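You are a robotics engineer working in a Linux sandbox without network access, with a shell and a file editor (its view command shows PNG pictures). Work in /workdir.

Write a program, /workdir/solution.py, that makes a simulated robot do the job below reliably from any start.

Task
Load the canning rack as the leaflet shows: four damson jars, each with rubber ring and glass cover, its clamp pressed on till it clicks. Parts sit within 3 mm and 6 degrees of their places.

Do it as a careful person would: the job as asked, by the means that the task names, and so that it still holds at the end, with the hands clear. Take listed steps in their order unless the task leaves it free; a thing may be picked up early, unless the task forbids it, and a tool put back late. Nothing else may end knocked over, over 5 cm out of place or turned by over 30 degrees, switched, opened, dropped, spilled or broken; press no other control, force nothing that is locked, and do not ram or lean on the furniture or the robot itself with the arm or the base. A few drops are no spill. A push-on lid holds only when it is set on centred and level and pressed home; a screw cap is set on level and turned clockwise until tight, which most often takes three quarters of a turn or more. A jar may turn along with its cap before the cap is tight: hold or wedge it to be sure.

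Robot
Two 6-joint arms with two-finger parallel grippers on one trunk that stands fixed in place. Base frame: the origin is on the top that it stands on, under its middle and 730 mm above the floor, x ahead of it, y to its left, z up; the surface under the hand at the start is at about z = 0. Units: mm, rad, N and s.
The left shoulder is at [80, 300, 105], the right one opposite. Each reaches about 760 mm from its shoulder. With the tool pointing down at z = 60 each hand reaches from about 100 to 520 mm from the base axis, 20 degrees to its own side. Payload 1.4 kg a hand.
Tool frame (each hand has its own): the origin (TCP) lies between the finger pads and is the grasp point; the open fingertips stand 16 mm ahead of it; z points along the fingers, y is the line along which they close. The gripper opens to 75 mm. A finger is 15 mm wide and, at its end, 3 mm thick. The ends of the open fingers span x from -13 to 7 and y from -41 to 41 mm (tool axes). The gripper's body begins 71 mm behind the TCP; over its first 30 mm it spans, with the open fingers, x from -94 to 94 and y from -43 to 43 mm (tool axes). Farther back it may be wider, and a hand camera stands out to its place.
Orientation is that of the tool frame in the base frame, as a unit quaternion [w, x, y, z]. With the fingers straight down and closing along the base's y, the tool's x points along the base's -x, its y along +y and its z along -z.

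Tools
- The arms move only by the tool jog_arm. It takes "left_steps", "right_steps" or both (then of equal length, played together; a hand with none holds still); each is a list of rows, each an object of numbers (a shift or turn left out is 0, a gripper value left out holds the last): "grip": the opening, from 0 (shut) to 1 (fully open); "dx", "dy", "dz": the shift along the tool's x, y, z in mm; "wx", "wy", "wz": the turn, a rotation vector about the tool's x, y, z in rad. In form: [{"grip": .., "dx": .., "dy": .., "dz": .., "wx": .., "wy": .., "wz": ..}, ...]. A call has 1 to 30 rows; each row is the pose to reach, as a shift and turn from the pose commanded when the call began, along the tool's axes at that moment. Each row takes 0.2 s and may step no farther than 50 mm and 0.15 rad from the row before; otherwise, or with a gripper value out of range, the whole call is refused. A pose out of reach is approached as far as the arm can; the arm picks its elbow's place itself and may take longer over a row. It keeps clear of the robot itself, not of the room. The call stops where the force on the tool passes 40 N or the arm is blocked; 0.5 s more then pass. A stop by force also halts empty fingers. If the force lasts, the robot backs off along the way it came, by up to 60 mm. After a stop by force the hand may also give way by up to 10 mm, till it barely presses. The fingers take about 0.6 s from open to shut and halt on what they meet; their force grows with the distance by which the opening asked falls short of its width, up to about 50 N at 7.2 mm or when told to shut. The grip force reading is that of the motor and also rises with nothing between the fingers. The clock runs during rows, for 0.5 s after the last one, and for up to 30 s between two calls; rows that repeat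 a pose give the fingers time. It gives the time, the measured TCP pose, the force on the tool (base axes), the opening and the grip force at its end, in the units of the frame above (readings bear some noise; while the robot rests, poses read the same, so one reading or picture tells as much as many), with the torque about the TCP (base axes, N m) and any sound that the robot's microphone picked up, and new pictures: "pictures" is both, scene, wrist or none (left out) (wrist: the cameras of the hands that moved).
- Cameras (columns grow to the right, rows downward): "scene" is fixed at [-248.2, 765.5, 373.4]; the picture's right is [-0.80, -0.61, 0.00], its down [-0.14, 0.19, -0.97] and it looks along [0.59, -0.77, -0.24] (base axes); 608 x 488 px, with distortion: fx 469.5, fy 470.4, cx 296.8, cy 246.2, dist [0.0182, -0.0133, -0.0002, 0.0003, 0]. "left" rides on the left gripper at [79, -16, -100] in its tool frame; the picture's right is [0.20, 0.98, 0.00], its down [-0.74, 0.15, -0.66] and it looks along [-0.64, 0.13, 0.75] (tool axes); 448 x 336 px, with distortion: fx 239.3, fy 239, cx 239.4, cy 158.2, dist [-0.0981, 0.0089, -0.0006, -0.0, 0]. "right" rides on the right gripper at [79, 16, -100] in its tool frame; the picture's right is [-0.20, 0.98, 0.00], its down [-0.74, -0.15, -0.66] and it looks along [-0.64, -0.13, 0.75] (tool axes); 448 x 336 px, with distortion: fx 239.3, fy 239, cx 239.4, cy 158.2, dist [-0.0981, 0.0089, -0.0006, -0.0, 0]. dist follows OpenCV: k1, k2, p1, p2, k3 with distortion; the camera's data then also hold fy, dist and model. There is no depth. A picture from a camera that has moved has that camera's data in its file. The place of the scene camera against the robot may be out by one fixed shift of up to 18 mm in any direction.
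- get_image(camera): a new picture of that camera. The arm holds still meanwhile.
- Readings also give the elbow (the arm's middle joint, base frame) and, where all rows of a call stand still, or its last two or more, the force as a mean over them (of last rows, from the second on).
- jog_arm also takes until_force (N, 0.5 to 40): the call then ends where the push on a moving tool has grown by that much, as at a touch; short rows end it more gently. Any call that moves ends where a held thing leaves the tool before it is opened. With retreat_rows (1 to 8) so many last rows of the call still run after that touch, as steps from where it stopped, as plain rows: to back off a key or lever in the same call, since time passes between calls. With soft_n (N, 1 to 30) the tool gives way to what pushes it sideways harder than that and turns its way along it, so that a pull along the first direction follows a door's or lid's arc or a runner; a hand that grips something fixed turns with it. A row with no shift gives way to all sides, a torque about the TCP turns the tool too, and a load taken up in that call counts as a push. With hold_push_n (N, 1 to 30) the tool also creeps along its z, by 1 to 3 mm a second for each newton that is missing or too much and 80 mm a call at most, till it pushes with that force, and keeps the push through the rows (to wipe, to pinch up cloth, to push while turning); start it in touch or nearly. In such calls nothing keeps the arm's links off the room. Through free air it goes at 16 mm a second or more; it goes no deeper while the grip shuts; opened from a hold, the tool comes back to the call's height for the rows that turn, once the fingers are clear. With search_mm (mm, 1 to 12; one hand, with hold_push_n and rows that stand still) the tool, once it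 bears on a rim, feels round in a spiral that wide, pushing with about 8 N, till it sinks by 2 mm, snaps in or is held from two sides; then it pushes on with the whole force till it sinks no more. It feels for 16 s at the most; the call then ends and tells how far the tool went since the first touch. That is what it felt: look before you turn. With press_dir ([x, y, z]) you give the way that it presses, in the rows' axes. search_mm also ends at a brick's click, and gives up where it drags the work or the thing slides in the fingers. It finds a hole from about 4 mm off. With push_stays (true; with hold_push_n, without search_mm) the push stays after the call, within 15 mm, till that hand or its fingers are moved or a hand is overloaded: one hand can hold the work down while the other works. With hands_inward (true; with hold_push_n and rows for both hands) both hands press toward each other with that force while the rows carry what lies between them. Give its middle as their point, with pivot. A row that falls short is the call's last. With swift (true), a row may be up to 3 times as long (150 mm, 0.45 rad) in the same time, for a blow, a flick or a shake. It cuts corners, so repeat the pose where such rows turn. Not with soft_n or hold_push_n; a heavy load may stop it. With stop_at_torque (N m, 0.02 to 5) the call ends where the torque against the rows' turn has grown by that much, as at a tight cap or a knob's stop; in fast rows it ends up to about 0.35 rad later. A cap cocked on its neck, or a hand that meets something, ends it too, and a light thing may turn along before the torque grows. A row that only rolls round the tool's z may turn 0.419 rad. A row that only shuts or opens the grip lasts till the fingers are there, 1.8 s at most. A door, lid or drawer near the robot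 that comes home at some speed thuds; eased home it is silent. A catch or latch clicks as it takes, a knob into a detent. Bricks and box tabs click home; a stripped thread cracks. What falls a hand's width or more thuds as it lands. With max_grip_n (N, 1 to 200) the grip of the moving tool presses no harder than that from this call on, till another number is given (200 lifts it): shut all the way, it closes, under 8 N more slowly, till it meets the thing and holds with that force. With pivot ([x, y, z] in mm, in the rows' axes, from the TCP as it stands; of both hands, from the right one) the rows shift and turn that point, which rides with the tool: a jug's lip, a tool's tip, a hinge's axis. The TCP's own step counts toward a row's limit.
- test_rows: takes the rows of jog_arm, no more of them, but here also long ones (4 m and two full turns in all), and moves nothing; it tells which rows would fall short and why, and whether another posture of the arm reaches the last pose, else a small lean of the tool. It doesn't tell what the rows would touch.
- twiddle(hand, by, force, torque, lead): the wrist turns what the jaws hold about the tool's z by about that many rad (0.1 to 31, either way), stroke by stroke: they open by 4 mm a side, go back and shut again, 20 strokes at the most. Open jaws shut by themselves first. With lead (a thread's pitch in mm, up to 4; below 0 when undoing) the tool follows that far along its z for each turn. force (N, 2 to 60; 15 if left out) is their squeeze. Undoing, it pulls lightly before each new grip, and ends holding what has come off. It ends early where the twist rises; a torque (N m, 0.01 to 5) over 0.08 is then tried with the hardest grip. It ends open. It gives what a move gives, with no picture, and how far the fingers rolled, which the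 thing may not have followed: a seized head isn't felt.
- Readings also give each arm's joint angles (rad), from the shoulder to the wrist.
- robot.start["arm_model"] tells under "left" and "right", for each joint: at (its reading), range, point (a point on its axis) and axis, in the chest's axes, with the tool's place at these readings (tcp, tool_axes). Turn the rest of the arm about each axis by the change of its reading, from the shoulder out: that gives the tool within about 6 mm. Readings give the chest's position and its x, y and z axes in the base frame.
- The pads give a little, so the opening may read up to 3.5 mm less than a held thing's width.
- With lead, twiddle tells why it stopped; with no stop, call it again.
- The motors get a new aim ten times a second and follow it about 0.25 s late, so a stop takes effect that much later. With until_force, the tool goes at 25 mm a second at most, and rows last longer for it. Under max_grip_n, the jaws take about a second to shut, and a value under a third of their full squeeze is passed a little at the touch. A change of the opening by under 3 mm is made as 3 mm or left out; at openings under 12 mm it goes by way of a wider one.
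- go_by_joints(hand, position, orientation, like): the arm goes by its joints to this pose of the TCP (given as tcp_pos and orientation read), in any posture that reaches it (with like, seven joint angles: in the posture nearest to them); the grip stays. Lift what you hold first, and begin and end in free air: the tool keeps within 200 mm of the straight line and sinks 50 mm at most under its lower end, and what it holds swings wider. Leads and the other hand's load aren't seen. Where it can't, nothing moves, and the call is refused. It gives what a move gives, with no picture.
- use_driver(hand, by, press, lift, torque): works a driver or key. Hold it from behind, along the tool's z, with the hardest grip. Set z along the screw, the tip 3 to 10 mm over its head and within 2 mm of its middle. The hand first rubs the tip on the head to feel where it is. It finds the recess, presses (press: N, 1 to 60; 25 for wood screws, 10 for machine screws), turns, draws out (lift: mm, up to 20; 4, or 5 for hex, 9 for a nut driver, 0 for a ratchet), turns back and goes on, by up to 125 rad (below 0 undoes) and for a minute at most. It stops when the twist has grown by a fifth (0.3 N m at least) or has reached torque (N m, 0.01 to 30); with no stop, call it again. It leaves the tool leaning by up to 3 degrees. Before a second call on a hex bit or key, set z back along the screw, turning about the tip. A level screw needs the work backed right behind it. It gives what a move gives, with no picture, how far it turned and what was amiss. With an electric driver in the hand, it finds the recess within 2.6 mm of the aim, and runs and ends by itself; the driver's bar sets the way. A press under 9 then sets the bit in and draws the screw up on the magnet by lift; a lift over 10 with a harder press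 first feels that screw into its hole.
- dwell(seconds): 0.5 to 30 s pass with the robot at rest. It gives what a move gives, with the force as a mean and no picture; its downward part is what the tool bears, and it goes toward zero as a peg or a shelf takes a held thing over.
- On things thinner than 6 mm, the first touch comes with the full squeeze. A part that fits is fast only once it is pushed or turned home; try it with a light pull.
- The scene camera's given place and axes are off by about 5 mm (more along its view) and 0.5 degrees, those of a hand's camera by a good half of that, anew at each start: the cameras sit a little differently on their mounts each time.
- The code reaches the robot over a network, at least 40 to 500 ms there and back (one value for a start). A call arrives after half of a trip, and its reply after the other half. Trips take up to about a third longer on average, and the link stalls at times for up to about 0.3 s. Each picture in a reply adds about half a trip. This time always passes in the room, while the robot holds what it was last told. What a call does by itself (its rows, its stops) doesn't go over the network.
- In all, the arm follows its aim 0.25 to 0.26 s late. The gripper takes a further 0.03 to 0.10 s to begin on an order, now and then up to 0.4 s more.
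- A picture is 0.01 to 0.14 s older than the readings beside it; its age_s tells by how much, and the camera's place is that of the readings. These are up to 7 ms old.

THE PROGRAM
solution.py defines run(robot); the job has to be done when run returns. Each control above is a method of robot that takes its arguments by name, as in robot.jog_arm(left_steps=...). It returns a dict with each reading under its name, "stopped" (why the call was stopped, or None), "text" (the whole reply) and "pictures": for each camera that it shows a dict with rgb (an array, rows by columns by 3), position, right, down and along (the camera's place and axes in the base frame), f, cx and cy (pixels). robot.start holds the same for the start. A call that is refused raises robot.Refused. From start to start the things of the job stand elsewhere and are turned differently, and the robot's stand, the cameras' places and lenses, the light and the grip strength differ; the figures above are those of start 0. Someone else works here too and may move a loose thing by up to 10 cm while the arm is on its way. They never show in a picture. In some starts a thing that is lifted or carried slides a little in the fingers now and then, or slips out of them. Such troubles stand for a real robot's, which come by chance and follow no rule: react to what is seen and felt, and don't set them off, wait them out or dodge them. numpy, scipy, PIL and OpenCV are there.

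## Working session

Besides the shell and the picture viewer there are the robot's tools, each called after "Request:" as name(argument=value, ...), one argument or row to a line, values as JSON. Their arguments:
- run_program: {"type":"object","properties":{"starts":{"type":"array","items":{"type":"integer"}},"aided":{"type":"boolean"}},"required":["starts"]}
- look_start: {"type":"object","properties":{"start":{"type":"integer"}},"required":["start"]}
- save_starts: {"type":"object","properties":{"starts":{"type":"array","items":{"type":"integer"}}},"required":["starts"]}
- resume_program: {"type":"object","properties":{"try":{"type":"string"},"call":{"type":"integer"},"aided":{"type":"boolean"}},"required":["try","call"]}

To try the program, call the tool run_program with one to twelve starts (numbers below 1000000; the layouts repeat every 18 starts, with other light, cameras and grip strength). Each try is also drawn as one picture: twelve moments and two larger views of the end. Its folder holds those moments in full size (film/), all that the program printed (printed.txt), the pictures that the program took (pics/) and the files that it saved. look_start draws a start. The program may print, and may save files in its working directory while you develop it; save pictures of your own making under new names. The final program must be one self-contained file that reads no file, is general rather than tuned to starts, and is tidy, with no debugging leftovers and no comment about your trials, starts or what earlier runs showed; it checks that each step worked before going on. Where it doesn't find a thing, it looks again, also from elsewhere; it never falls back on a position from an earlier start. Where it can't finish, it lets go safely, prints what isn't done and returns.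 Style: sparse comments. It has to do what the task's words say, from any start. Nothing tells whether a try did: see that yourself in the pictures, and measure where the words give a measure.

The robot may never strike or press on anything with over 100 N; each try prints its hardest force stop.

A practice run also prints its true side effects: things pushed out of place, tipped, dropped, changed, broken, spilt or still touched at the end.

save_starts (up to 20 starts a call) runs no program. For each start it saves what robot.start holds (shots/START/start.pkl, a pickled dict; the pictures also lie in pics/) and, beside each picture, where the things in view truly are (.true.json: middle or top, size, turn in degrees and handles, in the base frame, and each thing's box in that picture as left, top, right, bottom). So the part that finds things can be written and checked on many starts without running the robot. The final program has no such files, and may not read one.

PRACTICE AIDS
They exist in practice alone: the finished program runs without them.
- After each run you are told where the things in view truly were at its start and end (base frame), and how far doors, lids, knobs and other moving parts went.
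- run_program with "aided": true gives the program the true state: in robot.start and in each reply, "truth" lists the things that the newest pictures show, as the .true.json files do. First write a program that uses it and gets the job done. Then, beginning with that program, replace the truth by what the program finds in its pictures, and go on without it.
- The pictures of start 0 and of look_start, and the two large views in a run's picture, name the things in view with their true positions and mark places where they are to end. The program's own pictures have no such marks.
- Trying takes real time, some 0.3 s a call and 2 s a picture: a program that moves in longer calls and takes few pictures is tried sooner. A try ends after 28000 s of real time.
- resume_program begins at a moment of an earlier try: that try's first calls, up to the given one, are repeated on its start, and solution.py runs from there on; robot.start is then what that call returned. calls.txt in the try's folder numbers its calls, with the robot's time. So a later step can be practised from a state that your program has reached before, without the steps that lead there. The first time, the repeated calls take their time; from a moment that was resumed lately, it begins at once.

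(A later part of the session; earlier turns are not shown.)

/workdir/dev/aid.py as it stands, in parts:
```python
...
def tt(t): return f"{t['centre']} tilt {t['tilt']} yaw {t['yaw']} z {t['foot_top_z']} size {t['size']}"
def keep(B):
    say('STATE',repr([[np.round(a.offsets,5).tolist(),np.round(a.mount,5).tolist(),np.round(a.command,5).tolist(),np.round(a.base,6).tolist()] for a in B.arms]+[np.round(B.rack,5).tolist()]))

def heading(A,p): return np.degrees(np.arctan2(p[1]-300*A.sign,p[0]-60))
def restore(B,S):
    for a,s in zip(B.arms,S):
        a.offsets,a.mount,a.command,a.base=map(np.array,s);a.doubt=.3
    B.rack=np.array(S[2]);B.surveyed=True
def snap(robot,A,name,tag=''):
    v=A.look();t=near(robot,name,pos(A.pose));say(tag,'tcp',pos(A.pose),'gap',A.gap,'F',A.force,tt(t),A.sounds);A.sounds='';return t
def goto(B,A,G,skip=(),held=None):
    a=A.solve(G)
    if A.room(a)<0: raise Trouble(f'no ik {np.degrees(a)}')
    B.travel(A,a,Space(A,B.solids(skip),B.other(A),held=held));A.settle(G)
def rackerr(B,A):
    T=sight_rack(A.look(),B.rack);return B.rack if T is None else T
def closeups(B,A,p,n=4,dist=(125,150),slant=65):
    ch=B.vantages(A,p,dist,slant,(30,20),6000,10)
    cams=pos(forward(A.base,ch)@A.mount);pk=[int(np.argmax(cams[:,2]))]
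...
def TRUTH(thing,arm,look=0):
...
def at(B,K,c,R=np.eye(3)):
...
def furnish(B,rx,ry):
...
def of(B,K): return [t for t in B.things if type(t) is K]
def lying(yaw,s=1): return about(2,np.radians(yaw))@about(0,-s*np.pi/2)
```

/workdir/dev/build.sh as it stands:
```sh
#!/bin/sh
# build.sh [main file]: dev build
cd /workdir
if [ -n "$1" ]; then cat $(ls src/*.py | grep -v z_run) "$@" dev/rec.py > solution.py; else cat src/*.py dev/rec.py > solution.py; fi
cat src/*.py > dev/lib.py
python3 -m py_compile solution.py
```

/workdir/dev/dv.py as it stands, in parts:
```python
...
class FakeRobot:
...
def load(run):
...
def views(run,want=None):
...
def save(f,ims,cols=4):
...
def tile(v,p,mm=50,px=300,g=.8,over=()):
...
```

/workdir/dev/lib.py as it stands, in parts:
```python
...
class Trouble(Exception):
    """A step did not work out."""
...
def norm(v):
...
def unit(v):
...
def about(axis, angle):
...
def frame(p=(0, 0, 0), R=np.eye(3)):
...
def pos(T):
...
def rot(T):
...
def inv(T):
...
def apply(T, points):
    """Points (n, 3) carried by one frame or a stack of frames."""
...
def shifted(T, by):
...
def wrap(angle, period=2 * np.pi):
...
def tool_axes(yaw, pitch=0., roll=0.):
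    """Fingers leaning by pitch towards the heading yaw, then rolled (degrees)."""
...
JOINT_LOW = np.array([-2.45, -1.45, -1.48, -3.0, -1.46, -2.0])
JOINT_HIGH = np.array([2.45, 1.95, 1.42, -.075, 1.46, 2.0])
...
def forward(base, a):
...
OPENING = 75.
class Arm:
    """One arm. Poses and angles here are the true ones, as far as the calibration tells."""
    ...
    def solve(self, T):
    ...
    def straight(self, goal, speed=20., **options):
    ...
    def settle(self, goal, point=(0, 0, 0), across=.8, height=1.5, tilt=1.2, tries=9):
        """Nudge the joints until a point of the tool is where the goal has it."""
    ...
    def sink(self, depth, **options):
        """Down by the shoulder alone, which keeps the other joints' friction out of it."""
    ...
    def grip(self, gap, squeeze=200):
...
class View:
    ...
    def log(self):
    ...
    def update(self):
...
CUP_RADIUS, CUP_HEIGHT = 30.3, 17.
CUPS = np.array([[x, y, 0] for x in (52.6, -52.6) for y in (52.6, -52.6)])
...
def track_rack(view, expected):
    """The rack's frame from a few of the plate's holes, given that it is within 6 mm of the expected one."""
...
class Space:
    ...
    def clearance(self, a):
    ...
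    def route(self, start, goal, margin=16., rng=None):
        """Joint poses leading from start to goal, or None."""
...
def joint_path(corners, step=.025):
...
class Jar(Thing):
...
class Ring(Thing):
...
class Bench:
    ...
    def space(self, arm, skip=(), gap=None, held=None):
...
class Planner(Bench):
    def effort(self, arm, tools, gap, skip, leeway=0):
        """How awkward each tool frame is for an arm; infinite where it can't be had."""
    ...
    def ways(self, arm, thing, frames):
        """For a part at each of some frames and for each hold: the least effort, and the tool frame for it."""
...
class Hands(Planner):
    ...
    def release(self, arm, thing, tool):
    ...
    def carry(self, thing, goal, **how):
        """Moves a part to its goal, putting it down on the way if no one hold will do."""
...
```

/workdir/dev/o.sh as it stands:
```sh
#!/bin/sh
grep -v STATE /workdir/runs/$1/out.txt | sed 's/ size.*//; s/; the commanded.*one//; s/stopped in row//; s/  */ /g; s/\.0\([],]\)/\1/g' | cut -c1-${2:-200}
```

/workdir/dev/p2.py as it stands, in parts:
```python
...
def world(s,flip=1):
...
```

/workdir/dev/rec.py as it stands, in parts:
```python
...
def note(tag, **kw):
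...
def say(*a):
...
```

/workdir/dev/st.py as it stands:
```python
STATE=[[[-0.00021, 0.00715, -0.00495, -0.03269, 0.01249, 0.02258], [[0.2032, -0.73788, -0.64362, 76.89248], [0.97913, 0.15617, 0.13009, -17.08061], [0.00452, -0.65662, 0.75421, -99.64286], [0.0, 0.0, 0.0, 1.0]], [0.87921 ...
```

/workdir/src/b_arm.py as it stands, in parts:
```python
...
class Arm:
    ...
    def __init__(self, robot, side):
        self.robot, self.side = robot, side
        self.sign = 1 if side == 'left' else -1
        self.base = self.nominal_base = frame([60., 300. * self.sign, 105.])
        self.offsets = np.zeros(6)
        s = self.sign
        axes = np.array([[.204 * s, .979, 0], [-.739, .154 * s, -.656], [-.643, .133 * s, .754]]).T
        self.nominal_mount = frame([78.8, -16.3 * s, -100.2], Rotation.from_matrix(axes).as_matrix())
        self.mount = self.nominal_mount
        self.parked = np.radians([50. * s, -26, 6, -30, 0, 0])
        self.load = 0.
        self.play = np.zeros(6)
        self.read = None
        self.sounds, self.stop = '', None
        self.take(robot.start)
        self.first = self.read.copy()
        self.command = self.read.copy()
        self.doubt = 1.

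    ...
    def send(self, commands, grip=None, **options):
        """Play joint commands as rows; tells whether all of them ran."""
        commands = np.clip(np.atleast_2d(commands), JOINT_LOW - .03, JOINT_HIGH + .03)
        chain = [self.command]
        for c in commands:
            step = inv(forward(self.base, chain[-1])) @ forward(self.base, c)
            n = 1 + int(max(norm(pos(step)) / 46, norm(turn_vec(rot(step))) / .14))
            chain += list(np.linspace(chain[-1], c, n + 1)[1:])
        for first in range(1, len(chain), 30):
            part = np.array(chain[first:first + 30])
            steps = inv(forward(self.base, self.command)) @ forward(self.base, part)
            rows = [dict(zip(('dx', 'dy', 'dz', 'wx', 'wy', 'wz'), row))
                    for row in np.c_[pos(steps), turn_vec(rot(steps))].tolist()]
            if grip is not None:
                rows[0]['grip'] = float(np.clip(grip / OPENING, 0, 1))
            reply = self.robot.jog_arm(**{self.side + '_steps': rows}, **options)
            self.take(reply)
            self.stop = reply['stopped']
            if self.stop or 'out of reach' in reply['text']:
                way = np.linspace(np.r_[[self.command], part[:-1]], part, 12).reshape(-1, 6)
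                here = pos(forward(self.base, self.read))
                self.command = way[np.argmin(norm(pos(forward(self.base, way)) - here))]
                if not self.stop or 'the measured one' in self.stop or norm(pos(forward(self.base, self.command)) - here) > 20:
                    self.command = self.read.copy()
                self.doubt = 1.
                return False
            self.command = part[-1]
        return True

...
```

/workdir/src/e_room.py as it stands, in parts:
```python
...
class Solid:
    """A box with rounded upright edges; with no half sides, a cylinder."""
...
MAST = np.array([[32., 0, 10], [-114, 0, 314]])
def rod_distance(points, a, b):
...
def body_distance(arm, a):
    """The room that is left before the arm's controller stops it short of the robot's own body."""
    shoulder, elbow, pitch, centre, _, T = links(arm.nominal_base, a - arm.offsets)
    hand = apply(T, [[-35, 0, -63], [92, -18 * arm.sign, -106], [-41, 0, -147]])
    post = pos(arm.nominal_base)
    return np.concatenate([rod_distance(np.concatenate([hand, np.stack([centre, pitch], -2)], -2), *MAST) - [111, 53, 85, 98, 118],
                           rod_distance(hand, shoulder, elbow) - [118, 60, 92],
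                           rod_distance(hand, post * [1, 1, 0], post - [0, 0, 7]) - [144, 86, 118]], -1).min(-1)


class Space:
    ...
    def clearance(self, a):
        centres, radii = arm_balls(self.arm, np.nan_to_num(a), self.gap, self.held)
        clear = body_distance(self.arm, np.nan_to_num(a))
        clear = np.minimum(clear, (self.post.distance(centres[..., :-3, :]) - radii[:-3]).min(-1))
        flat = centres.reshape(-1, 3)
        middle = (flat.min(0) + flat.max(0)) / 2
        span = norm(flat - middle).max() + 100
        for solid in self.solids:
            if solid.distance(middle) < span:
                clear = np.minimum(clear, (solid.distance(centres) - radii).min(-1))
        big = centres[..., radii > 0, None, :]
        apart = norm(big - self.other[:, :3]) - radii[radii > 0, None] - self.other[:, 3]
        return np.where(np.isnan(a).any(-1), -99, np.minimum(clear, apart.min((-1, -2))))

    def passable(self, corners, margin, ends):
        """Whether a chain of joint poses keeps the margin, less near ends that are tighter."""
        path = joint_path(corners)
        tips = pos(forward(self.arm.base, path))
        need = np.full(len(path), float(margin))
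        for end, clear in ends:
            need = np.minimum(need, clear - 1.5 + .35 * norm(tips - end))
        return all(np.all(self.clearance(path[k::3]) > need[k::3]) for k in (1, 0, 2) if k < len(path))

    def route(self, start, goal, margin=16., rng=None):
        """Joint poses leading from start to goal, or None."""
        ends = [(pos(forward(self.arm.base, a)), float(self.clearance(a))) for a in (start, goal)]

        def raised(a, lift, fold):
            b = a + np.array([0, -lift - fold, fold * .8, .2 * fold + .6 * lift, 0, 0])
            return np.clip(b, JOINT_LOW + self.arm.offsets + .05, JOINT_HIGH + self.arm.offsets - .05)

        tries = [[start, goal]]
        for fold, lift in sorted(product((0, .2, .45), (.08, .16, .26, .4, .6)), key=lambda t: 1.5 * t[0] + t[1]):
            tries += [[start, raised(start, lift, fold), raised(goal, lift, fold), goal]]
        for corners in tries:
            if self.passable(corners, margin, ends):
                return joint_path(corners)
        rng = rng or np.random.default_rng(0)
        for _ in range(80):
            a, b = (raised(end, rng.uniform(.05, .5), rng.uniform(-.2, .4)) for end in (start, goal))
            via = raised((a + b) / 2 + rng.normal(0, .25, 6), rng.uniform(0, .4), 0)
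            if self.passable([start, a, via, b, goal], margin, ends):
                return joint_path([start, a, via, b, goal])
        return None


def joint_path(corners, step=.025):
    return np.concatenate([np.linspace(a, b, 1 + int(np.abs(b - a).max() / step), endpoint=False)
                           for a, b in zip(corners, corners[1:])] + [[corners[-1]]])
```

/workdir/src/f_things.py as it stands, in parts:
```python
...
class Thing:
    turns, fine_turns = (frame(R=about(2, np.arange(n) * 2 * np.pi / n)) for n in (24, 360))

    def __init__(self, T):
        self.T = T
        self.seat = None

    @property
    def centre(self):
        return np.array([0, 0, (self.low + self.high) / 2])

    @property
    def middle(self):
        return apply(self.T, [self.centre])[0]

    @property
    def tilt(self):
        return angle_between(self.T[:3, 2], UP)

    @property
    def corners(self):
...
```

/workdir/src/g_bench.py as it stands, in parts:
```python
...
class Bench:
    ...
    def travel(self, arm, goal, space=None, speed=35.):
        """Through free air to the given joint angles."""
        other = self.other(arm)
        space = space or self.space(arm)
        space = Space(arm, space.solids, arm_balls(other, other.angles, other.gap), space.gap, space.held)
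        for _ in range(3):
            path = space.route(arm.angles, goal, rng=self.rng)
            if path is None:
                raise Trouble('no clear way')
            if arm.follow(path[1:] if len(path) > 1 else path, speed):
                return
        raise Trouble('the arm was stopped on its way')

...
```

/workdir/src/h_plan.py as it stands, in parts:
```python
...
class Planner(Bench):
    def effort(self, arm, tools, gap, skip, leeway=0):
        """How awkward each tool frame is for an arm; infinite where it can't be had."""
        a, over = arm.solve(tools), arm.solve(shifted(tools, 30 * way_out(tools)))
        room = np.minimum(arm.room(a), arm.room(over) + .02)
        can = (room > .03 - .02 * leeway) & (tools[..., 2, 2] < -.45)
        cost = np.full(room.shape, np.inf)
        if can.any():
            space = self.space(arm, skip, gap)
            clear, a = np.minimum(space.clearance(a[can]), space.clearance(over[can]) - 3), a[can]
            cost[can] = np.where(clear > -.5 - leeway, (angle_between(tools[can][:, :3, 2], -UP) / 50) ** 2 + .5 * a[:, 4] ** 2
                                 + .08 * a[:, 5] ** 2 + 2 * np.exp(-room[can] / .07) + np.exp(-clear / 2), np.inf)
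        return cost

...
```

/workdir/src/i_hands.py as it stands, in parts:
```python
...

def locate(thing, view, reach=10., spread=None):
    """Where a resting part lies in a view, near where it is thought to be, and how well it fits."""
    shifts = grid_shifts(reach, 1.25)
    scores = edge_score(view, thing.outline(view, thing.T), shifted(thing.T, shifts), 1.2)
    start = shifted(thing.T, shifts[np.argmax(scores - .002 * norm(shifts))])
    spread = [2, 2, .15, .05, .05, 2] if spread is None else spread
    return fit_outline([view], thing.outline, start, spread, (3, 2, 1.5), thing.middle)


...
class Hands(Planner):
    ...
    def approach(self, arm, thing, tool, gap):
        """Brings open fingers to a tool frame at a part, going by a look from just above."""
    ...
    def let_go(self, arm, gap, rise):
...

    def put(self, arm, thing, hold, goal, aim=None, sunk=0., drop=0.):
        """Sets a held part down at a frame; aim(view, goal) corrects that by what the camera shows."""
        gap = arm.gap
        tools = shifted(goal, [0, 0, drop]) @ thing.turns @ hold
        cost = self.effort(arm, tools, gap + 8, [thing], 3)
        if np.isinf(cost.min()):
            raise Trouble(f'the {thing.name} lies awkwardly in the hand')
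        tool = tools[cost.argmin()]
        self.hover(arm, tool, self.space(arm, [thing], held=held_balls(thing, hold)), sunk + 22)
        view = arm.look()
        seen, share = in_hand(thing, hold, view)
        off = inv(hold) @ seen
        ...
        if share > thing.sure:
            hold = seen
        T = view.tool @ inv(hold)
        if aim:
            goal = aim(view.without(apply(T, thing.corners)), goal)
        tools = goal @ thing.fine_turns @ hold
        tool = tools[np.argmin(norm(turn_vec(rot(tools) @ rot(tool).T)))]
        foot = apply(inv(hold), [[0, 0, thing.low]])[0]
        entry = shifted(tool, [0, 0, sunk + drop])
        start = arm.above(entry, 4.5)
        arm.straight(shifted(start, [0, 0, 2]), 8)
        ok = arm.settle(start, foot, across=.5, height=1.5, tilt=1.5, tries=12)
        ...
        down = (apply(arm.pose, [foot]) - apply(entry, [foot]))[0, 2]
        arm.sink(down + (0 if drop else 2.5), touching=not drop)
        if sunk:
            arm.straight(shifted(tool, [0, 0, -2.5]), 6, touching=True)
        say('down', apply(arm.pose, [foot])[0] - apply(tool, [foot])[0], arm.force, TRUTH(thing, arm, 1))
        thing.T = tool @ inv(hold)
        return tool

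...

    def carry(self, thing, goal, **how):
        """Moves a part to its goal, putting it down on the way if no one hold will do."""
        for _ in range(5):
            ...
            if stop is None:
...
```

```bash
cd /workdir && python3 - <<'E'
p='src/e_room.py';s=open(p).read()
s=s.replace('''    return np.concatenate([rod_distance(np.concatenate([hand, np.stack([centre, pitch], -2)], -2), *MAST) - [111, 53, 85, 98, 118],
''','''    wrist = np.concatenate([hand, np.stack([centre, pitch], -2)], -2)
    return np.concatenate([rod_distance(wrist, *MAST) - [111, 53, 85, 98, 118],
                           150 * norm(a[..., None, :] - arm.barred) - 25,
''')
open(p,'w').write(s)
p='src/b_arm.py';s=open(p).read()
s=s.replace("        self.load = 0.\n        self.play","        self.barred = np.zeros((0, 6))\n        self.load = 0.\n        self.play")
s=s.replace('''                way = np.linspace(np.r_''','''                if "robot's body" in reply['text']:
                    self.barred = np.r_[self.barred, [self.angles + .17 * unit(part[-1] - self.read)]]
                way = np.linspace(np.r_''')
open(p,'w').write(s)
p='src/h_plan.py';s=open(p).read()
s=s.replace("+ np.exp(-clear / 2), np.inf)","+ np.exp(-clear / 2)\n                                 + 2 * np.exp(-body_distance(arm, a) / 20), np.inf)")
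open(p,'w').write(s)
p='dev/aid.py';s=open(p).read()
s+='''
def keep(B):
    d=dict(arms=[{k:getattr(a,k) for k in ('offsets','mount','command','base','load','play','doubt','barred')} for a in B.arms],rack=B.rack,
           things=[(type(t).__name__,{k:(('ref',B.things.index(v)) if isinstance(v,Thing) else v) for k,v in t.__dict__.items()}) for t in B.things],fix=[f.__dict__ for f in B.fixtures],extra=getattr(B,'extra',None))
    note('state',data=pickle.dumps(d));say('KEPT')
def restore2(B,S):
    import base64;d=pickle.loads(base64.b64decode(S));B.rack=d['rack'];B.surveyed=True;B.extra=d['extra']
    for a,s in zip(B.arms,d['arms']): a.__dict__.update(s)
    B.things=[globals()[k](None) for k,_ in d['things']]
    for t,(_,s) in zip(B.things,d['things']): t.__dict__.update({k:(B.things[v[1]] if isinstance(v,tuple) and v and v[0]=='ref' else v) for k,v in s.items()})
    B.fixtures=[]
    for s in d['fix']: f=Solid(frame(),0,1);f.__dict__.update(s);B.fixtures.append(f)
def cupaim(B,cup):
    def f(view,goal):
        T=track_rack(view,B.rack);say('rack',None if T is None else pos(T)-pos(B.rack))
        return goal if T is None else shifted(goal,apply(T,[cup])[0]-apply(B.rack,[cup])[0])
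    return f
'''
open(p,'w').write(s)
E
cat > dev/state2.sh <<'E'
#!/bin/sh
# state2.sh run call -> dev/st2.py   (call = number in out.txt)
cd /workdir; python3 -c "
import pickle,base64
R,N=pickle.load(open('runs/$1/log.pkl','rb'));print('STATE2=',base64.b64encode([k['data'] for n,t,k in N if t=='state' and n==$2][-1]))" > dev/st2.py
E
chmod +x dev/state2.sh
cat > dev/e17.py <<'E'
def run(robot):
    B=Hands(robot);restore(B,STATE);furnish(B,377,0)
    for a in B.arms: a.command=a.read.copy();a.doubt=1.
    for c in CUPS[:3]: at(B,Jar,pos(B.rack)+c+[0,0,35])
    jar=at(B,Jar,[147,124,28],about(2,np.pi)@about(1,np.radians(88)))
    for c,y in ([237,-346,19],150),([491,-453,19],135),([503,-146,19],-173),([516,-299,19],-179): at(B,Clamp,c,lying(y))
    cup=CUPS[3]
    arm,tool=B.carry(jar,B.rack@frame(cup),aim=cupaim(B,cup),sunk=CUP_HEIGHT)
    B.release(arm,jar,tool)
    keep(B)
E
dev/build.sh dev/aid.py dev/st.py dev/e17.py; sed -n '120,128p' runs/019_start2/calls.txt
```

```text
120 194.5 s jog_arm
121 196.9 s jog_arm
122 197.0 s get_image
123 198.6 s jog_arm
124 204.8 s jog_arm
125 205.6 s jog_arm
126 206.4 s jog_arm
```

Request:
resume_program(
  try="019_start2",
  call=122,
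  aided=true,
)

```text
start 2: the program ran to its end; ended at 202 s after 1 calls; force stops 0; side effects: none; picture: runs/021_start2/film.png
truly, at the start (base frame, mm): damson jar middle [147.0, 124.0, 28.0], turned 91.0 degrees; rubber sealing ring middle [292.0, -190.0, 27.0], turned -90.0 degrees; glass jar cover middle [292.0, 395.0, 29.0], turned -90.0 degrees; rubber sealing ring middle [292.0, -285.0, 27.0], turned -90.0 degrees; glass jar cover middle [392.0, 395.0, 29.0], turned -90.0 degrees; damson jar middle [392.0, 195.0, 47.0], turned -81.0 degrees; rubber sealing ring middle [392.0, -190.0, 27.0], turned -90.0 degrees; glass jar cover middle [492.0, 295.0, 29.0], turned -90.0 degrees; damson jar middle [369.0, 305.0, 47.0], turned -69.0 degrees; rubber sealing ring middle [392.0, -285.0, 27.0], turned -90.0 degrees; glass jar cover middle [492.0, 195.0, 29.0], turned -90.0 degrees; spring clamp middle [237.0, -346.0, 19.0], turned 150.0 degrees; spring clamp middle [491.0, -453.0, 19.0], turned 135.0 degrees; spring clamp middle [503.0, -146.0, 19.0], turned -173.0 degrees; spring clamp middle [516.0, -299.0, 19.0], turned -179.0 degrees; canning leaflet middle [651.0, 355.0, 133.0], turned -90.0 degrees
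truly, at the end (base frame, mm): damson jar middle [147.0, 124.0, 28.0], turned 91.0 degrees; rubber sealing ring middle [292.0, -190.0, 27.0], turned -90.0 degrees; glass jar cover middle [292.0, 395.0, 29.0], turned -90.0 degrees; damson jar middle [325.0, 53.0, 53.0], turned -96.0 degrees; rubber sealing ring middle [292.0, -285.0, 27.0], turned -90.0 degrees; glass jar cover middle [392.0, 395.0, 29.0], turned -90.0 degrees; damson jar middle [430.0, 52.0, 53.0], turned -97.0 degrees; rubber sealing ring middle [392.0, -190.0, 27.0], turned -90.0 degrees; glass jar cover middle [492.0, 295.0, 29.0], turned -90.0 degrees; damson jar middle [429.0, -52.0, 53.0], turned -113.0 degrees; rubber sealing ring middle [392.0, -285.0, 27.0], turned -90.0 degrees; glass jar cover middle [492.0, 195.0, 29.0], turned -90.0 degrees; spring clamp middle [237.0, -346.0, 19.0], turned 150.0 degrees; spring clamp middle [491.0, -453.0, 19.0], turned 135.0 degrees; spring clamp middle [503.0, -146.0, 19.0], turned -173.0 degrees
try: _run(Rec(robot))
         ~~~~^^^^^^^^^^^^
  File "solution.py", line 1466, in run
    arm,tool=B.carry(jar,B.rack@frame(cup),aim=cupaim(B,cup),sunk=CUP_HEIGHT)
             ~~~~~~~^^^^^^^^^^^^^^^^^^^^^^^^^^^^^^^^^^^^^^^^^^^^^^^^^^^^^^^^^
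  File "solution.py", line 1384, in carry
    hold = self.take(arm, thing, k, tool)
  File "solution.py", line 1317, in take
    tool, depth = self.approach(arm, thing, tool, thing.holds.gaps[k])
                  ~~~~~~~~~~~~~^^^^^^^^^^^^^^^^^^^^^^^^^^^^^^^^^^^^^^^
  File "solution.py", line 1296, in approach
    self.hover(arm, thing.T @ hold, self.space(arm), depth + 20)
    ~~~~~~~~~~^^^^^^^^^^^^^^^^^^^^^^^^^^^^^^^^^^^^^^^^^^^^^^^^^^
  File "solution.py", line 1278, in hover
    self.travel(arm, a, space)
    ~~~~~~~~~~~^^^^^^^^^^^^^^^
  File "solution.py", line 1087, in travel
    raise Trouble('no clear way')
<run_path>.Trouble: no clear way
```

```bash
cd /workdir && dev/o.sh 021_start2 | head -50
```

```text
[0] --- jar [147. 124. 28.] right hold 18 lean 33.0 stop None
Traceback (most recent call last):
 File "solution.py", line 1504, in run
 try: _run(Rec(robot))
 ~~~~^^^^^^^^^^^^
 File "solution.py", line 1466, in run
 arm,tool=B.carry(jar,B.rack@frame(cup),aim=cupaim(B,cup),sunk=CUP_HEIGHT)
 ~~~~~~~^^^^^^^^^^^^^^^^^^^^^^^^^^^^^^^^^^^^^^^^^^^^^^^^^^^^^^^^^
 File "solution.py", line 1384, in carry
 hold = self.take(arm, thing, k, tool)
 File "solution.py", line 1317, in take
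 tool, depth = self.approach(arm, thing, tool, thing.holds.gaps[k])
 ~~~~~~~~~~~~~^^^^^^^^^^^^^^^^^^^^^^^^^^^^^^^^^^^^^^^
 File "solution.py", line 1296, in approach
 self.hover(arm, thing.T @ hold, self.space(arm), depth + 20)
 ~~~~~~~~~~^^^^^^^^^^^^^^^^^^^^^^^^^^^^^^^^^^^^^^^^^^^^^^^^^^
 File "solution.py", line 1278, in hover
 self.travel(arm, a, space)
 ~~~~~~~~~~~^^^^^^^^^^^^^^^
 File "solution.py", line 1087, in travel
 raise Trouble('no clear way')
<run_path>.Trouble: no clear way

cpu 3
```

```bash
cd /workdir/dev && cat ../src/*.py > lib.py && cat > p8.py <<'E'
from p2 import *
B=world(2);B.things=[t for t in B.things if not(type(t) is Jar and t.tilt<5)]
for c in CUPS[:3]: B.things.append(Jar(B.rack@frame(c)))
jar=[t for t in B.things if type(t) is Jar and t.tilt>5][0]
arm=B.arms[1];c,tl=B.ways(arm,jar,np.array([jar.T]));tool=tl[0,18]
a=arm.solve(shifted(tool,[0,0,50]));sp=B.space(arm);print(np.degrees(a),sp.clearance(a),body_distance(arm,a),sp.clearance(arm.parked))
path=joint_path([arm.parked,a],.1);print(sp.clearance(path).round(),body_distance(arm,path).round(),pos(forward(arm.base,path)).round()[::2])
t0=time.time();print(sp.route(arm.parked,a) is None,time.time()-t0)
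E
python3 p8.py
```

```text
[ 96.72  38.3  -15.22 -18.74 -32.75  82.01] 8.879851740407958 38.526149433894886 121.20833593100235
[121. 121. 121. 121. 122. 124. 127. 129. 132. 136. 138. 138. 138. 137. 122. 103.  86.  74.  70.  66.  52.  38.  28.  47.  34.  10.   9.] [121. 121. 121. 121. 122. 124. 127. 129. 132. 136. 140. 144. 148. 153. 157. 162. 166. 170. 175. 179. 183. 169. 140. 113.  86.  60.  39.] [[ 233. -507.  294.]
 [ 274. -487.  281.]
 [ 313. -459.  267.]
 [ 348. -421.  252.]
 [ 378. -375.  238.]
 [ 399. -321.  223.]
 [ 411. -261.  208.]
 [ 411. -196.  192.]
 [ 398. -130.  176.]
 [ 372.  -65.  159.]
 [ 331.   -4.  141.]
 [ 278.   50.  123.]
 [ 212.   94.  103.]
 [ 138.  124.   82.]]
True 2.049912214279175
```

```bash
cd /workdir && python3 - <<'E'
p='src/e_room.py';s=open(p).read()
a=s.index("    def route(");b=s.index("def joint_path")
s=s[:a]+'''    def route(self, start, goal, rng):
        """Joint poses leading from start to goal, or None."""
        ends = [(pos(forward(self.arm.base, a)), float(self.clearance(a))) for a in (start, goal)]

        def raised(a, lift, fold):
            b = a + np.array([0, -lift - fold, fold * .8, .2 * fold + .6 * lift, 0, 0])
            return np.clip(b, JOINT_LOW + self.arm.offsets + .05, JOINT_HIGH + self.arm.offsets - .05)

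        tries = [[start, goal]]
        for fold, lift in sorted(product((0, .2, .45), (.08, .16, .26, .4, .6)), key=lambda t: 1.5 * t[0] + t[1]):
            tries += [[start, raised(start, lift, fold), raised(goal, lift, fold), goal]]
        for corners in tries:
            if self.passable(corners, 16, ends):
                return joint_path(corners)
        trees = [[[start]], [[goal]]]
        for k in range(1200):
            margin = max(16 - k / 80, 7)
            own, facing = trees[k % 2], trees[1 - k % 2]
            chain = own[rng.integers(len(own))]
            step = raised(chain[-1] + rng.normal(0, rng.uniform(.03, .35), 6), rng.uniform(0, .3), rng.uniform(-.15, .2))
            if self.passable([chain[-1], step], margin, ends):
                own.append(chain + [step])
                nearest = min(facing, key=lambda c: norm(c[-1] - step))
                if self.passable([step, nearest[-1]], margin, ends):
                    corners = (own[-1] + nearest[::-1])[::1 - 2 * (k % 2)]
                    for i in range(len(corners) - 2, 0, -1):
                        if self.passable([corners[i - 1], corners[i + 1]], margin, ends):
                            del corners[i]
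                    return joint_path(corners)
        return None


'''+s[b:]
s=s.replace("clear - 1.5 + .35 * norm(tips - end)","clear - 1.5 + .2 * norm(tips - end)")
s=s.replace("clear = body_distance(self.arm, np.nan_to_num(a))","clear = 2 * body_distance(self.arm, np.nan_to_num(a))")
open(p,'w').write(s)
p='src/g_bench.py';s=open(p).read()
s=s.replace("space.route(arm.angles, goal, rng=self.rng)","space.route(arm.angles, goal, self.rng)")
open(p,'w').write(s)
E
dev/build.sh dev/aid.py dev/st.py dev/e17.py; cd dev; sed -i 's/sp.route(arm.parked,a)/sp.route(arm.parked,a,B.rng)/' p8.py; python3 p8.py | tail -1
```

```text
False 4.571858167648315
```

Request:
resume_program(
  try="019_start2",
  call=122,
  aided=true,
)

```text
start 2: the program ran to its end; ended at 260 s after 41 calls; force stops 0; side effects: none; picture: runs/022_start2/film.png
truly, at the start (base frame, mm): damson jar middle [147.0, 124.0, 28.0], turned 91.0 degrees; rubber sealing ring middle [292.0, -190.0, 27.0], turned -90.0 degrees; glass jar cover middle [292.0, 395.0, 29.0], turned -90.0 degrees; rubber sealing ring middle [292.0, -285.0, 27.0], turned -90.0 degrees; glass jar cover middle [392.0, 395.0, 29.0], turned -90.0 degrees; damson jar middle [392.0, 195.0, 47.0], turned -81.0 degrees; rubber sealing ring middle [392.0, -190.0, 27.0], turned -90.0 degrees; glass jar cover middle [492.0, 295.0, 29.0], turned -90.0 degrees; damson jar middle [369.0, 305.0, 47.0], turned -69.0 degrees; rubber sealing ring middle [392.0, -285.0, 27.0], turned -90.0 degrees; glass jar cover middle [492.0, 195.0, 29.0], turned -90.0 degrees; spring clamp middle [237.0, -346.0, 19.0], turned 150.0 degrees; spring clamp middle [491.0, -453.0, 19.0], turned 135.0 degrees; spring clamp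 middle [503.0, -146.0, 19.0], turned -173.0 degrees; spring clamp middle [516.0, -299.0, 19.0], turned -179.0 degrees; canning leaflet middle [651.0, 355.0, 133.0], turned -90.0 degrees
truly, at the end (base frame, mm): damson jar middle [325.0, -52.0, 53.0], turned -101.0 degrees; rubber sealing ring middle [292.0, -190.0, 27.0], turned -90.0 degrees; glass jar cover middle [292.0, 395.0, 29.0], turned -90.0 degrees; damson jar middle [325.0, 53.0, 53.0], turned -96.0 degrees; rubber sealing ring middle [292.0, -285.0, 27.0], turned -90.0 degrees; glass jar cover middle [392.0, 395.0, 29.0], turned -90.0 degrees; damson jar middle [430.0, 52.0, 53.0], turned -97.0 degrees; rubber sealing ring middle [392.0, -190.0, 27.0], turned -90.0 degrees; glass jar cover middle [492.0, 295.0, 29.0], turned -90.0 degrees; damson jar middle [429.0, -52.0, 53.0], turned -113.0 degrees; rubber sealing ring middle [392.0, -285.0, 27.0], turned -90.0 degrees; glass jar cover middle [492.0, 195.0, 29.0], turned -90.0 degrees; spring clamp middle [237.0, -346.0, 19.0], turned 150.0 degrees; spring clamp middle [491.0, -453.0, 19.0], turned 135.0 degrees; spring clamp middle [503.0, -146.0, 19.0], turned -173.0 degrees; canning rack middle [377.0, 0.0, 34.0], turned -90.0 degrees
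```

```bash
cd /workdir && dev/o.sh 022_start2 | head -50
```

```text
[0] --- jar [147. 124. 28.] right hold 18 lean 33.0 stop None
[6] locate jar 0.21 moved [-5.13 0.71 0. ] to [176.85 124.71 26.78]
[9] locate jar 0.26 moved [-0.22 0.03 -0. ] to [176.63 124.74 26.78]
[16] shut 56.4 off [-0.75 0.03 0.47] [ 0.2 0.09 -0.26] TRUE [148, 123, 28] t88 y92.0
[21] in hand 0.12 [0.47 0.1 0.11] [-0.04 -2.18 -0. ] gap 56.4 at [324.22 -54.44 89.28] TRUE [320, -57, 80] t2 y-101.0
[21] rack [2.68 1.46 0.91]
[35] entry False [ 0.02 1. -0.01] want [329. -50.93 18.99] TRUE [325, -52, 66] t3 y-101.0
[38] down [2.65 6.42 7.97] [-4.2 -2.4 6.4] TRUE [326, -50, 55] t4 y-101.0
[41] left TRUE [325, -52, 53] t0 y-101.0 
[41] KEPT
cpu 1
```

```bash
cd /workdir && python3 - <<'E'
p='src/i_hands.py';s=open(p).read()
s=s.replace("def locate(thing, view, reach=10., spread=None):","def locate(thing, view, reach=10.):")
s=s.replace("    spread = [2, 2, .15, .05, .05, 2] if spread is None else spread\n","    spread = [2, 2, .15, .05, .05, 2] if thing.level else [2, 2, .6, 1, 1, 2]\n")
s=s.replace("def put(self, arm, thing, hold, goal, aim=None, sunk=0., drop=0.):","def put(self, arm, thing, hold, goal, aim=None, sunk=0., deeper=2.5):")
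s=s.replace("tools = shifted(goal, [0, 0, drop]) @ thing.turns @ hold","tools = goal @ thing.turns @ hold")
s=s.replace("entry = shifted(tool, [0, 0, sunk + drop])","entry = shifted(tool, [0, 0, sunk])")
s=s.replace("arm.sink(down + (0 if drop else 2.5), touching=not drop)","arm.sink(down + deeper, touching=True)")
s=s.replace("shifted(tool, [0, 0, -2.5]), 6","shifted(tool, [0, 0, -deeper]), 6")
s=s.replace('''    def carry(self''','''    def unseat(self, ring):
        """Tips a ring over its stand's boss, which leaves no room for a finger inside it."""
        choices = []
        for arm, k, flip, lean in product(self.arms, range(4), (0, 180), (-15, 0, 15)):
            axes = rot(self.rack) @ about(2, k * np.pi / 2)
            R = axes @ tool_axes(0, lean, flip)
            tool = frame(ring.middle - 8.5 * R[:, 2], R)
            tipped, leaning = (frame(ring.middle + axes @ [0, -10.3, lift], axes @ about(0, np.radians(tilt)))
                               for lift, tilt in ((5, 15), (0, 28)))
            tipped = tipped @ inv(frame(ring.middle, axes)) @ tool
            leaning = leaning @ frame(-ring.centre)
            cost = (self.effort(arm, np.array([tool, tipped]), OPENING, [ring]).sum()
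                    + self.effort(arm, leaning @ ring.turns[::12] @ ring.holds.frames[[1, 0]], 10, [ring], 2).min())
            choices.append((cost, arm, tool, tipped, leaning, axes[:, 1]))
        cost, arm, tool, tipped, leaning, raised = min(choices, key=lambda c: c[0])
        say('unseat', cost, arm.side, raised)
        if np.isinf(cost):
            raise Trouble('no way to take the ring')
        before = ring.middle
        self.approach(arm, ring, tool, OPENING)
        arm.grip(55, 6)
        tipped = shifted(tipped, pos(arm.pose) - pos(tool))
        arm.straight(shifted(tipped, 10.3 * raised), 6)
        arm.settle(shifted(tipped, 10.3 * raised), (0, 0, 8.5), across=2.5, height=1.2, tilt=2.5, tries=2)
        say('tipped', arm.gap, TRUTH(ring, arm, 1))
        arm.straight(tipped, 2, touching=True)
        say('shifted', arm.gap, pos(arm.pose) - pos(tipped), TRUTH(ring, arm, 1))
        self.let_go(arm, OPENING, 30)
        ring.T = shifted(leaning, ring.middle - before)
        say('leaning', ring.middle, TRUTH(ring, arm, 1))

    def carry(self''')
open(p,'w').write(s)
p='src/f_things.py';s=open(p).read()
s=s.replace('''    @property
    def corners(self):''','''    @property
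    def level(self):
        return abs(wrap(self.tilt, 90)) < 4

    @property
    def corners(self):''')
open(p,'w').write(s)
E
dev/state2.sh 022_start2 41
cat > dev/e18.py <<'E'
def run(robot):
    B=Hands(robot);restore2(B,STATE2)
    for ring,cup in zip(of(B,Ring),CUPS):
      try:
        B.unseat(ring)
        arm,tool=B.carry(ring,B.rack@frame(cup+[0,0,74]),aim=cupaim(B,cup),deeper=0)
        B.release(arm,ring,tool);ring.T=B.rack@frame(cup+[0,0,65])
      except Trouble as e: say('TROUBLE',repr(e))
      keep(B)
E
dev/build.sh dev/aid.py dev/st2.py dev/e18.py; tail -1 runs/022_start2/calls.txt
```

```text
163 259.6 s get_image
```

Request:
resume_program(
  try="022_start2",
  call=163,
  aided=true,
)

```text
start 2: the program ran to its end; ended at 318 s after 42 calls; force stops 0; side effects: jr ring1 is still touched; picture: runs/023_start2/film.png
truly, at the start (base frame, mm): damson jar middle [147.0, 124.0, 28.0], turned 91.0 degrees; rubber sealing ring middle [292.0, -190.0, 27.0], turned -90.0 degrees; glass jar cover middle [292.0, 395.0, 29.0], turned -90.0 degrees; rubber sealing ring middle [292.0, -285.0, 27.0], turned -90.0 degrees; glass jar cover middle [392.0, 395.0, 29.0], turned -90.0 degrees; damson jar middle [392.0, 195.0, 47.0], turned -81.0 degrees; rubber sealing ring middle [392.0, -190.0, 27.0], turned -90.0 degrees; glass jar cover middle [492.0, 295.0, 29.0], turned -90.0 degrees; damson jar middle [369.0, 305.0, 47.0], turned -69.0 degrees; rubber sealing ring middle [392.0, -285.0, 27.0], turned -90.0 degrees; glass jar cover middle [492.0, 195.0, 29.0], turned -90.0 degrees; spring clamp middle [237.0, -346.0, 19.0], turned 150.0 degrees; spring clamp middle [491.0, -453.0, 19.0], turned 135.0 degrees; spring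 clamp middle [503.0, -146.0, 19.0], turned -173.0 degrees; spring clamp middle [516.0, -299.0, 19.0], turned -179.0 degrees; canning leaflet middle [651.0, 355.0, 133.0], turned -90.0 degrees
truly, at the end (base frame, mm): rubber sealing ring middle [428.0, 52.0, 115.0], turned -20.0 degrees; glass jar cover middle [292.0, 395.0, 29.0], turned -90.0 degrees; damson jar middle [325.0, 53.0, 53.0], turned -96.0 degrees; rubber sealing ring middle [292.0, -285.0, 27.0], turned -90.0 degrees; glass jar cover middle [392.0, 395.0, 29.0], turned -90.0 degrees; damson jar middle [430.0, 52.0, 53.0], turned -97.0 degrees; rubber sealing ring middle [392.0, -190.0, 27.0], turned -90.0 degrees; glass jar cover middle [492.0, 295.0, 29.0], turned -90.0 degrees; damson jar middle [429.0, -52.0, 53.0], turned -113.0 degrees; rubber sealing ring middle [392.0, -285.0, 27.0], turned -90.0 degrees; glass jar cover middle [492.0, 195.0, 29.0], turned -90.0 degrees; spring clamp middle [238.0, -346.0, 19.0], turned 150.0 degrees; spring clamp middle [491.0, -452.0, 19.0], turned 135.0 degrees; spring clamp middle [503.0, -146.0, 19.0], turned -173.0 degrees; canning rack middle [377.0, 0.0, 34.0], turned -90.0 degrees; jar board middle [377.0, 0.0, 16.0], turned -90.0 degrees
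  r = _umath_linalg.det(a, signature=signature)
                                                     ~~~~~~~~^^^^^^^^^^^^^^^^^^^^^^^^^^
  File "solution.py", line 41, in turn_vec
    return Rotation.from_matrix(R.reshape(-1, 3, 3)).as_rotvec().reshape(R.shape[:-1])
           ~~~~~~~~~~~~~~~~~~~~^^^^^^^^^^^^^^^^^^^^^
  File "scipy/spatial/transform/_rotation.pyx", line 1159, in scipy.spatial.transform._rotation.Rotation.from_matrix
    u, s, vh = gufunc(a, signature=signature)
               ~~~~~~^^^^^^^^^^^^^^^^^^^^^^^^
    raise LinAlgError("SVD did not converge")
numpy.linalg.LinAlgError: SVD did not converge
```

```bash
cd /workdir && dev/o.sh 023_start2 | head -70
```

```text
[0] unseat 1.29 right [0. 1. 0.]
[5] locate ring 0.59 moved [ 1.04 -0.51 0.02] to [ 293.04 -190.51 26.02]
[13] tipped 56.8 TRUE [292, -191, 33] t15 y-90.0
[15] shifted 56.8 [-2.17 -0.31 -0.14] TRUE [289, -201, 32] t15 y-90.0
[18] leaning [ 293.03 -200.81 27.27] TRUE [290, -201, 27] t29 y-90.0
[18] --- ring [ 293.03 -200.81 27.27] right hold 4 lean 19.67 stop None
[22] locate ring 0.39 moved [ 2.27 -1.09 -0.01] to [ 295.3 -201.32 26.15]
[37] shut 4.2 off [ 1.63 -2.85 -0.89] [ 0.57 0.74 -1.34] TRUE [290, -201, 27] t30 y-93.0
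[42] in hand 0.47 [-4.74 0.35 0.47] [2.15 7.03 0.28] gap 4.1 at [430.3 51.39 117.59] TRUE [428, 52, 115] t9 y-20.0
[42] rack [ 0.67 -0.76 0.56]
Traceback (most recent call last):
 File "solution.py", line 1547, in run
 try: _run(Rec(robot))
 ~~~~^^^^^^^^^^^^
 File "solution.py", line 1508, in run
 arm,tool=B.carry(ring,B.rack@frame(cup+[0,0,74]),aim=cupaim(B,cup),deeper=0)
 ~~~~~~~^^^^^^^^^^^^^^^^^^^^^^^^^^^^^^^^^^^^^^^^^^^^^^^^^^^^^^^^^^^^
 File "solution.py", line 1430, in carry
 return arm, self.put(arm, thing, hold, goal, **how)
 ~~~~~~~~^^^^^^^^^^^^^^^^^^^^^^^^^^^^^^^
 File "solution.py", line 1377, in put
 arm.straight(shifted(start, [0, 0, 2]), 8)
 ~~~~~~~~~~~~^^^^^^^^^^^^^^^^^^^^^^^^^^^^^^
 File "solution.py", line 327, in straight
 path = self.line(self.pose, goal)[1:]
 ~~~~~~~~~^^^^^^^^^^^^^^^^^
 File "solution.py", line 257, in line
 n = 2 + int(max(norm(pos(goal) - pos(start)) / 6, norm(turn_vec(rot(goal) @ rot(start).T)) / .04))
 ~~~~~~~~^^^^^^^^^^^^^^^^^^^^^^^^^^
 File "solution.py", line 41, in turn_vec
 return Rotation.from_matrix(R.reshape(-1, 3, 3)).as_rotvec().reshape(R.shape[:-1])
 ~~~~~~~~~~~~~~~~~~~~^^^^^^^^^^^^^^^^^^^^^
 File "scipy/spatial/transform/_rotation.pyx", line 1159, in scipy.spatial.transform._rotation.Rotation.from_matrix
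numpy.linalg.LinAlgError: SVD did not converge

cpu 1
```

```bash
cd /workdir && python3 -c "
import sys;sys.path.insert(0,'dev')
from fits import *
run='023_start2'
REC,N=load(run);F={kw['n']:kw for n,t,kw in N if t=='fit'}
ims=[]
for v in views(run):
    f=F.get(v.n);t=min([t for t in v.truth if 'seal' in t['name']],key=lambda t:norm(np.array(t['centre'])-pos(v.tool)))
    ims.append(tile(v,t['centre'],50,480,.8,[(Ring(None),f['T'],(0,255,0))] if f else []))
save('a.png',ims,3)
for n in range(22,38):
    A=Arm(FakeRobot(REC[n][2]),'right') if REC[n][0]=='jog_arm' else None
    if A: print(n,len(REC[n][1]['right_steps']),REC[n][2]['right_tcp_pos'],np.degrees(A.read),A.force)
"
```

```text
23 7 [268.1, -220.9, 43.4] [  4.82 -20.61  52.76 -50.5    9.33 -52.42] [ 0.1 -1.   1.6]
24 2 [265.7, -219.6, 44.9] [  5.2  -21.09  52.7  -49.79   9.38 -52.43] [ 0.9 -1.2 -1.4]
25 5 [265.7, -219.0, 39.8] [  5.22 -20.61  53.62 -51.2    9.5  -52.6 ] [-3.5 -5.8  9.9]
26 2 [264.1, -217.4, 32.3] [  5.8  -18.9   54.12 -52.18   9.33 -52.6 ] [-1.2 -2.5  1.6]
27 2 [265.5, -219.1, 35.7] [  5.8  -20.41  54.37 -52.31   8.71 -52.43] [ 1.3 -1.7 -0.1]
28 2 [265.4, -218.6, 33.7] [  5.9  -19.81  54.4  -52.58   8.8  -52.42] [-1.5 -2.5  2.7]
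29 2 [265.6, -218.7, 33.9] [  5.89 -19.81  54.34 -52.53   8.8  -52.31] [-2.2 -0.9 -1.1]
30 2 [265.8, -218.8, 35.6] [  5.87 -20.39  54.41 -52.58   8.9  -51.9 ] [-0.2 -2.3 -1. ]
31 3 [264.9, -218.1, 31.1] [  5.78 -19.48  54.9  -53.28   9.21 -52.2 ] [-4.4 -7.  10.9]
32 2 [265.2, -218.3, 31.2] [  5.76 -19.44  54.89 -53.38   9.2  -52.08] [-5.6 -5.4  9.9]
33 2 [265.4, -218.3, 31.1] [  5.66 -19.4   54.84 -53.37   9.31 -52.02] [-6.  -5.9 11.2]
34 2 [265.6, -218.0, 31.2] [  5.64 -19.18  54.71 -53.37   9.4  -51.79] [-6.4 -5.3 11.2]
35 2 [265.8, -217.8, 31.2] [  5.69 -18.91  54.5  -53.21   9.4  -51.68] [-6.9 -7.3 14.2]
36 2 [266.0, -217.9, 31.1] [  5.42 -18.62  54.38 -53.22   9.81 -51.11] [-8.5 -7.4 12.4]
37 3 [268.1, -216.7, 31.3] [  5.4  -18.29  54.32 -53.9   10.31 -50.71] [-8.4 -7.  11.4]
```

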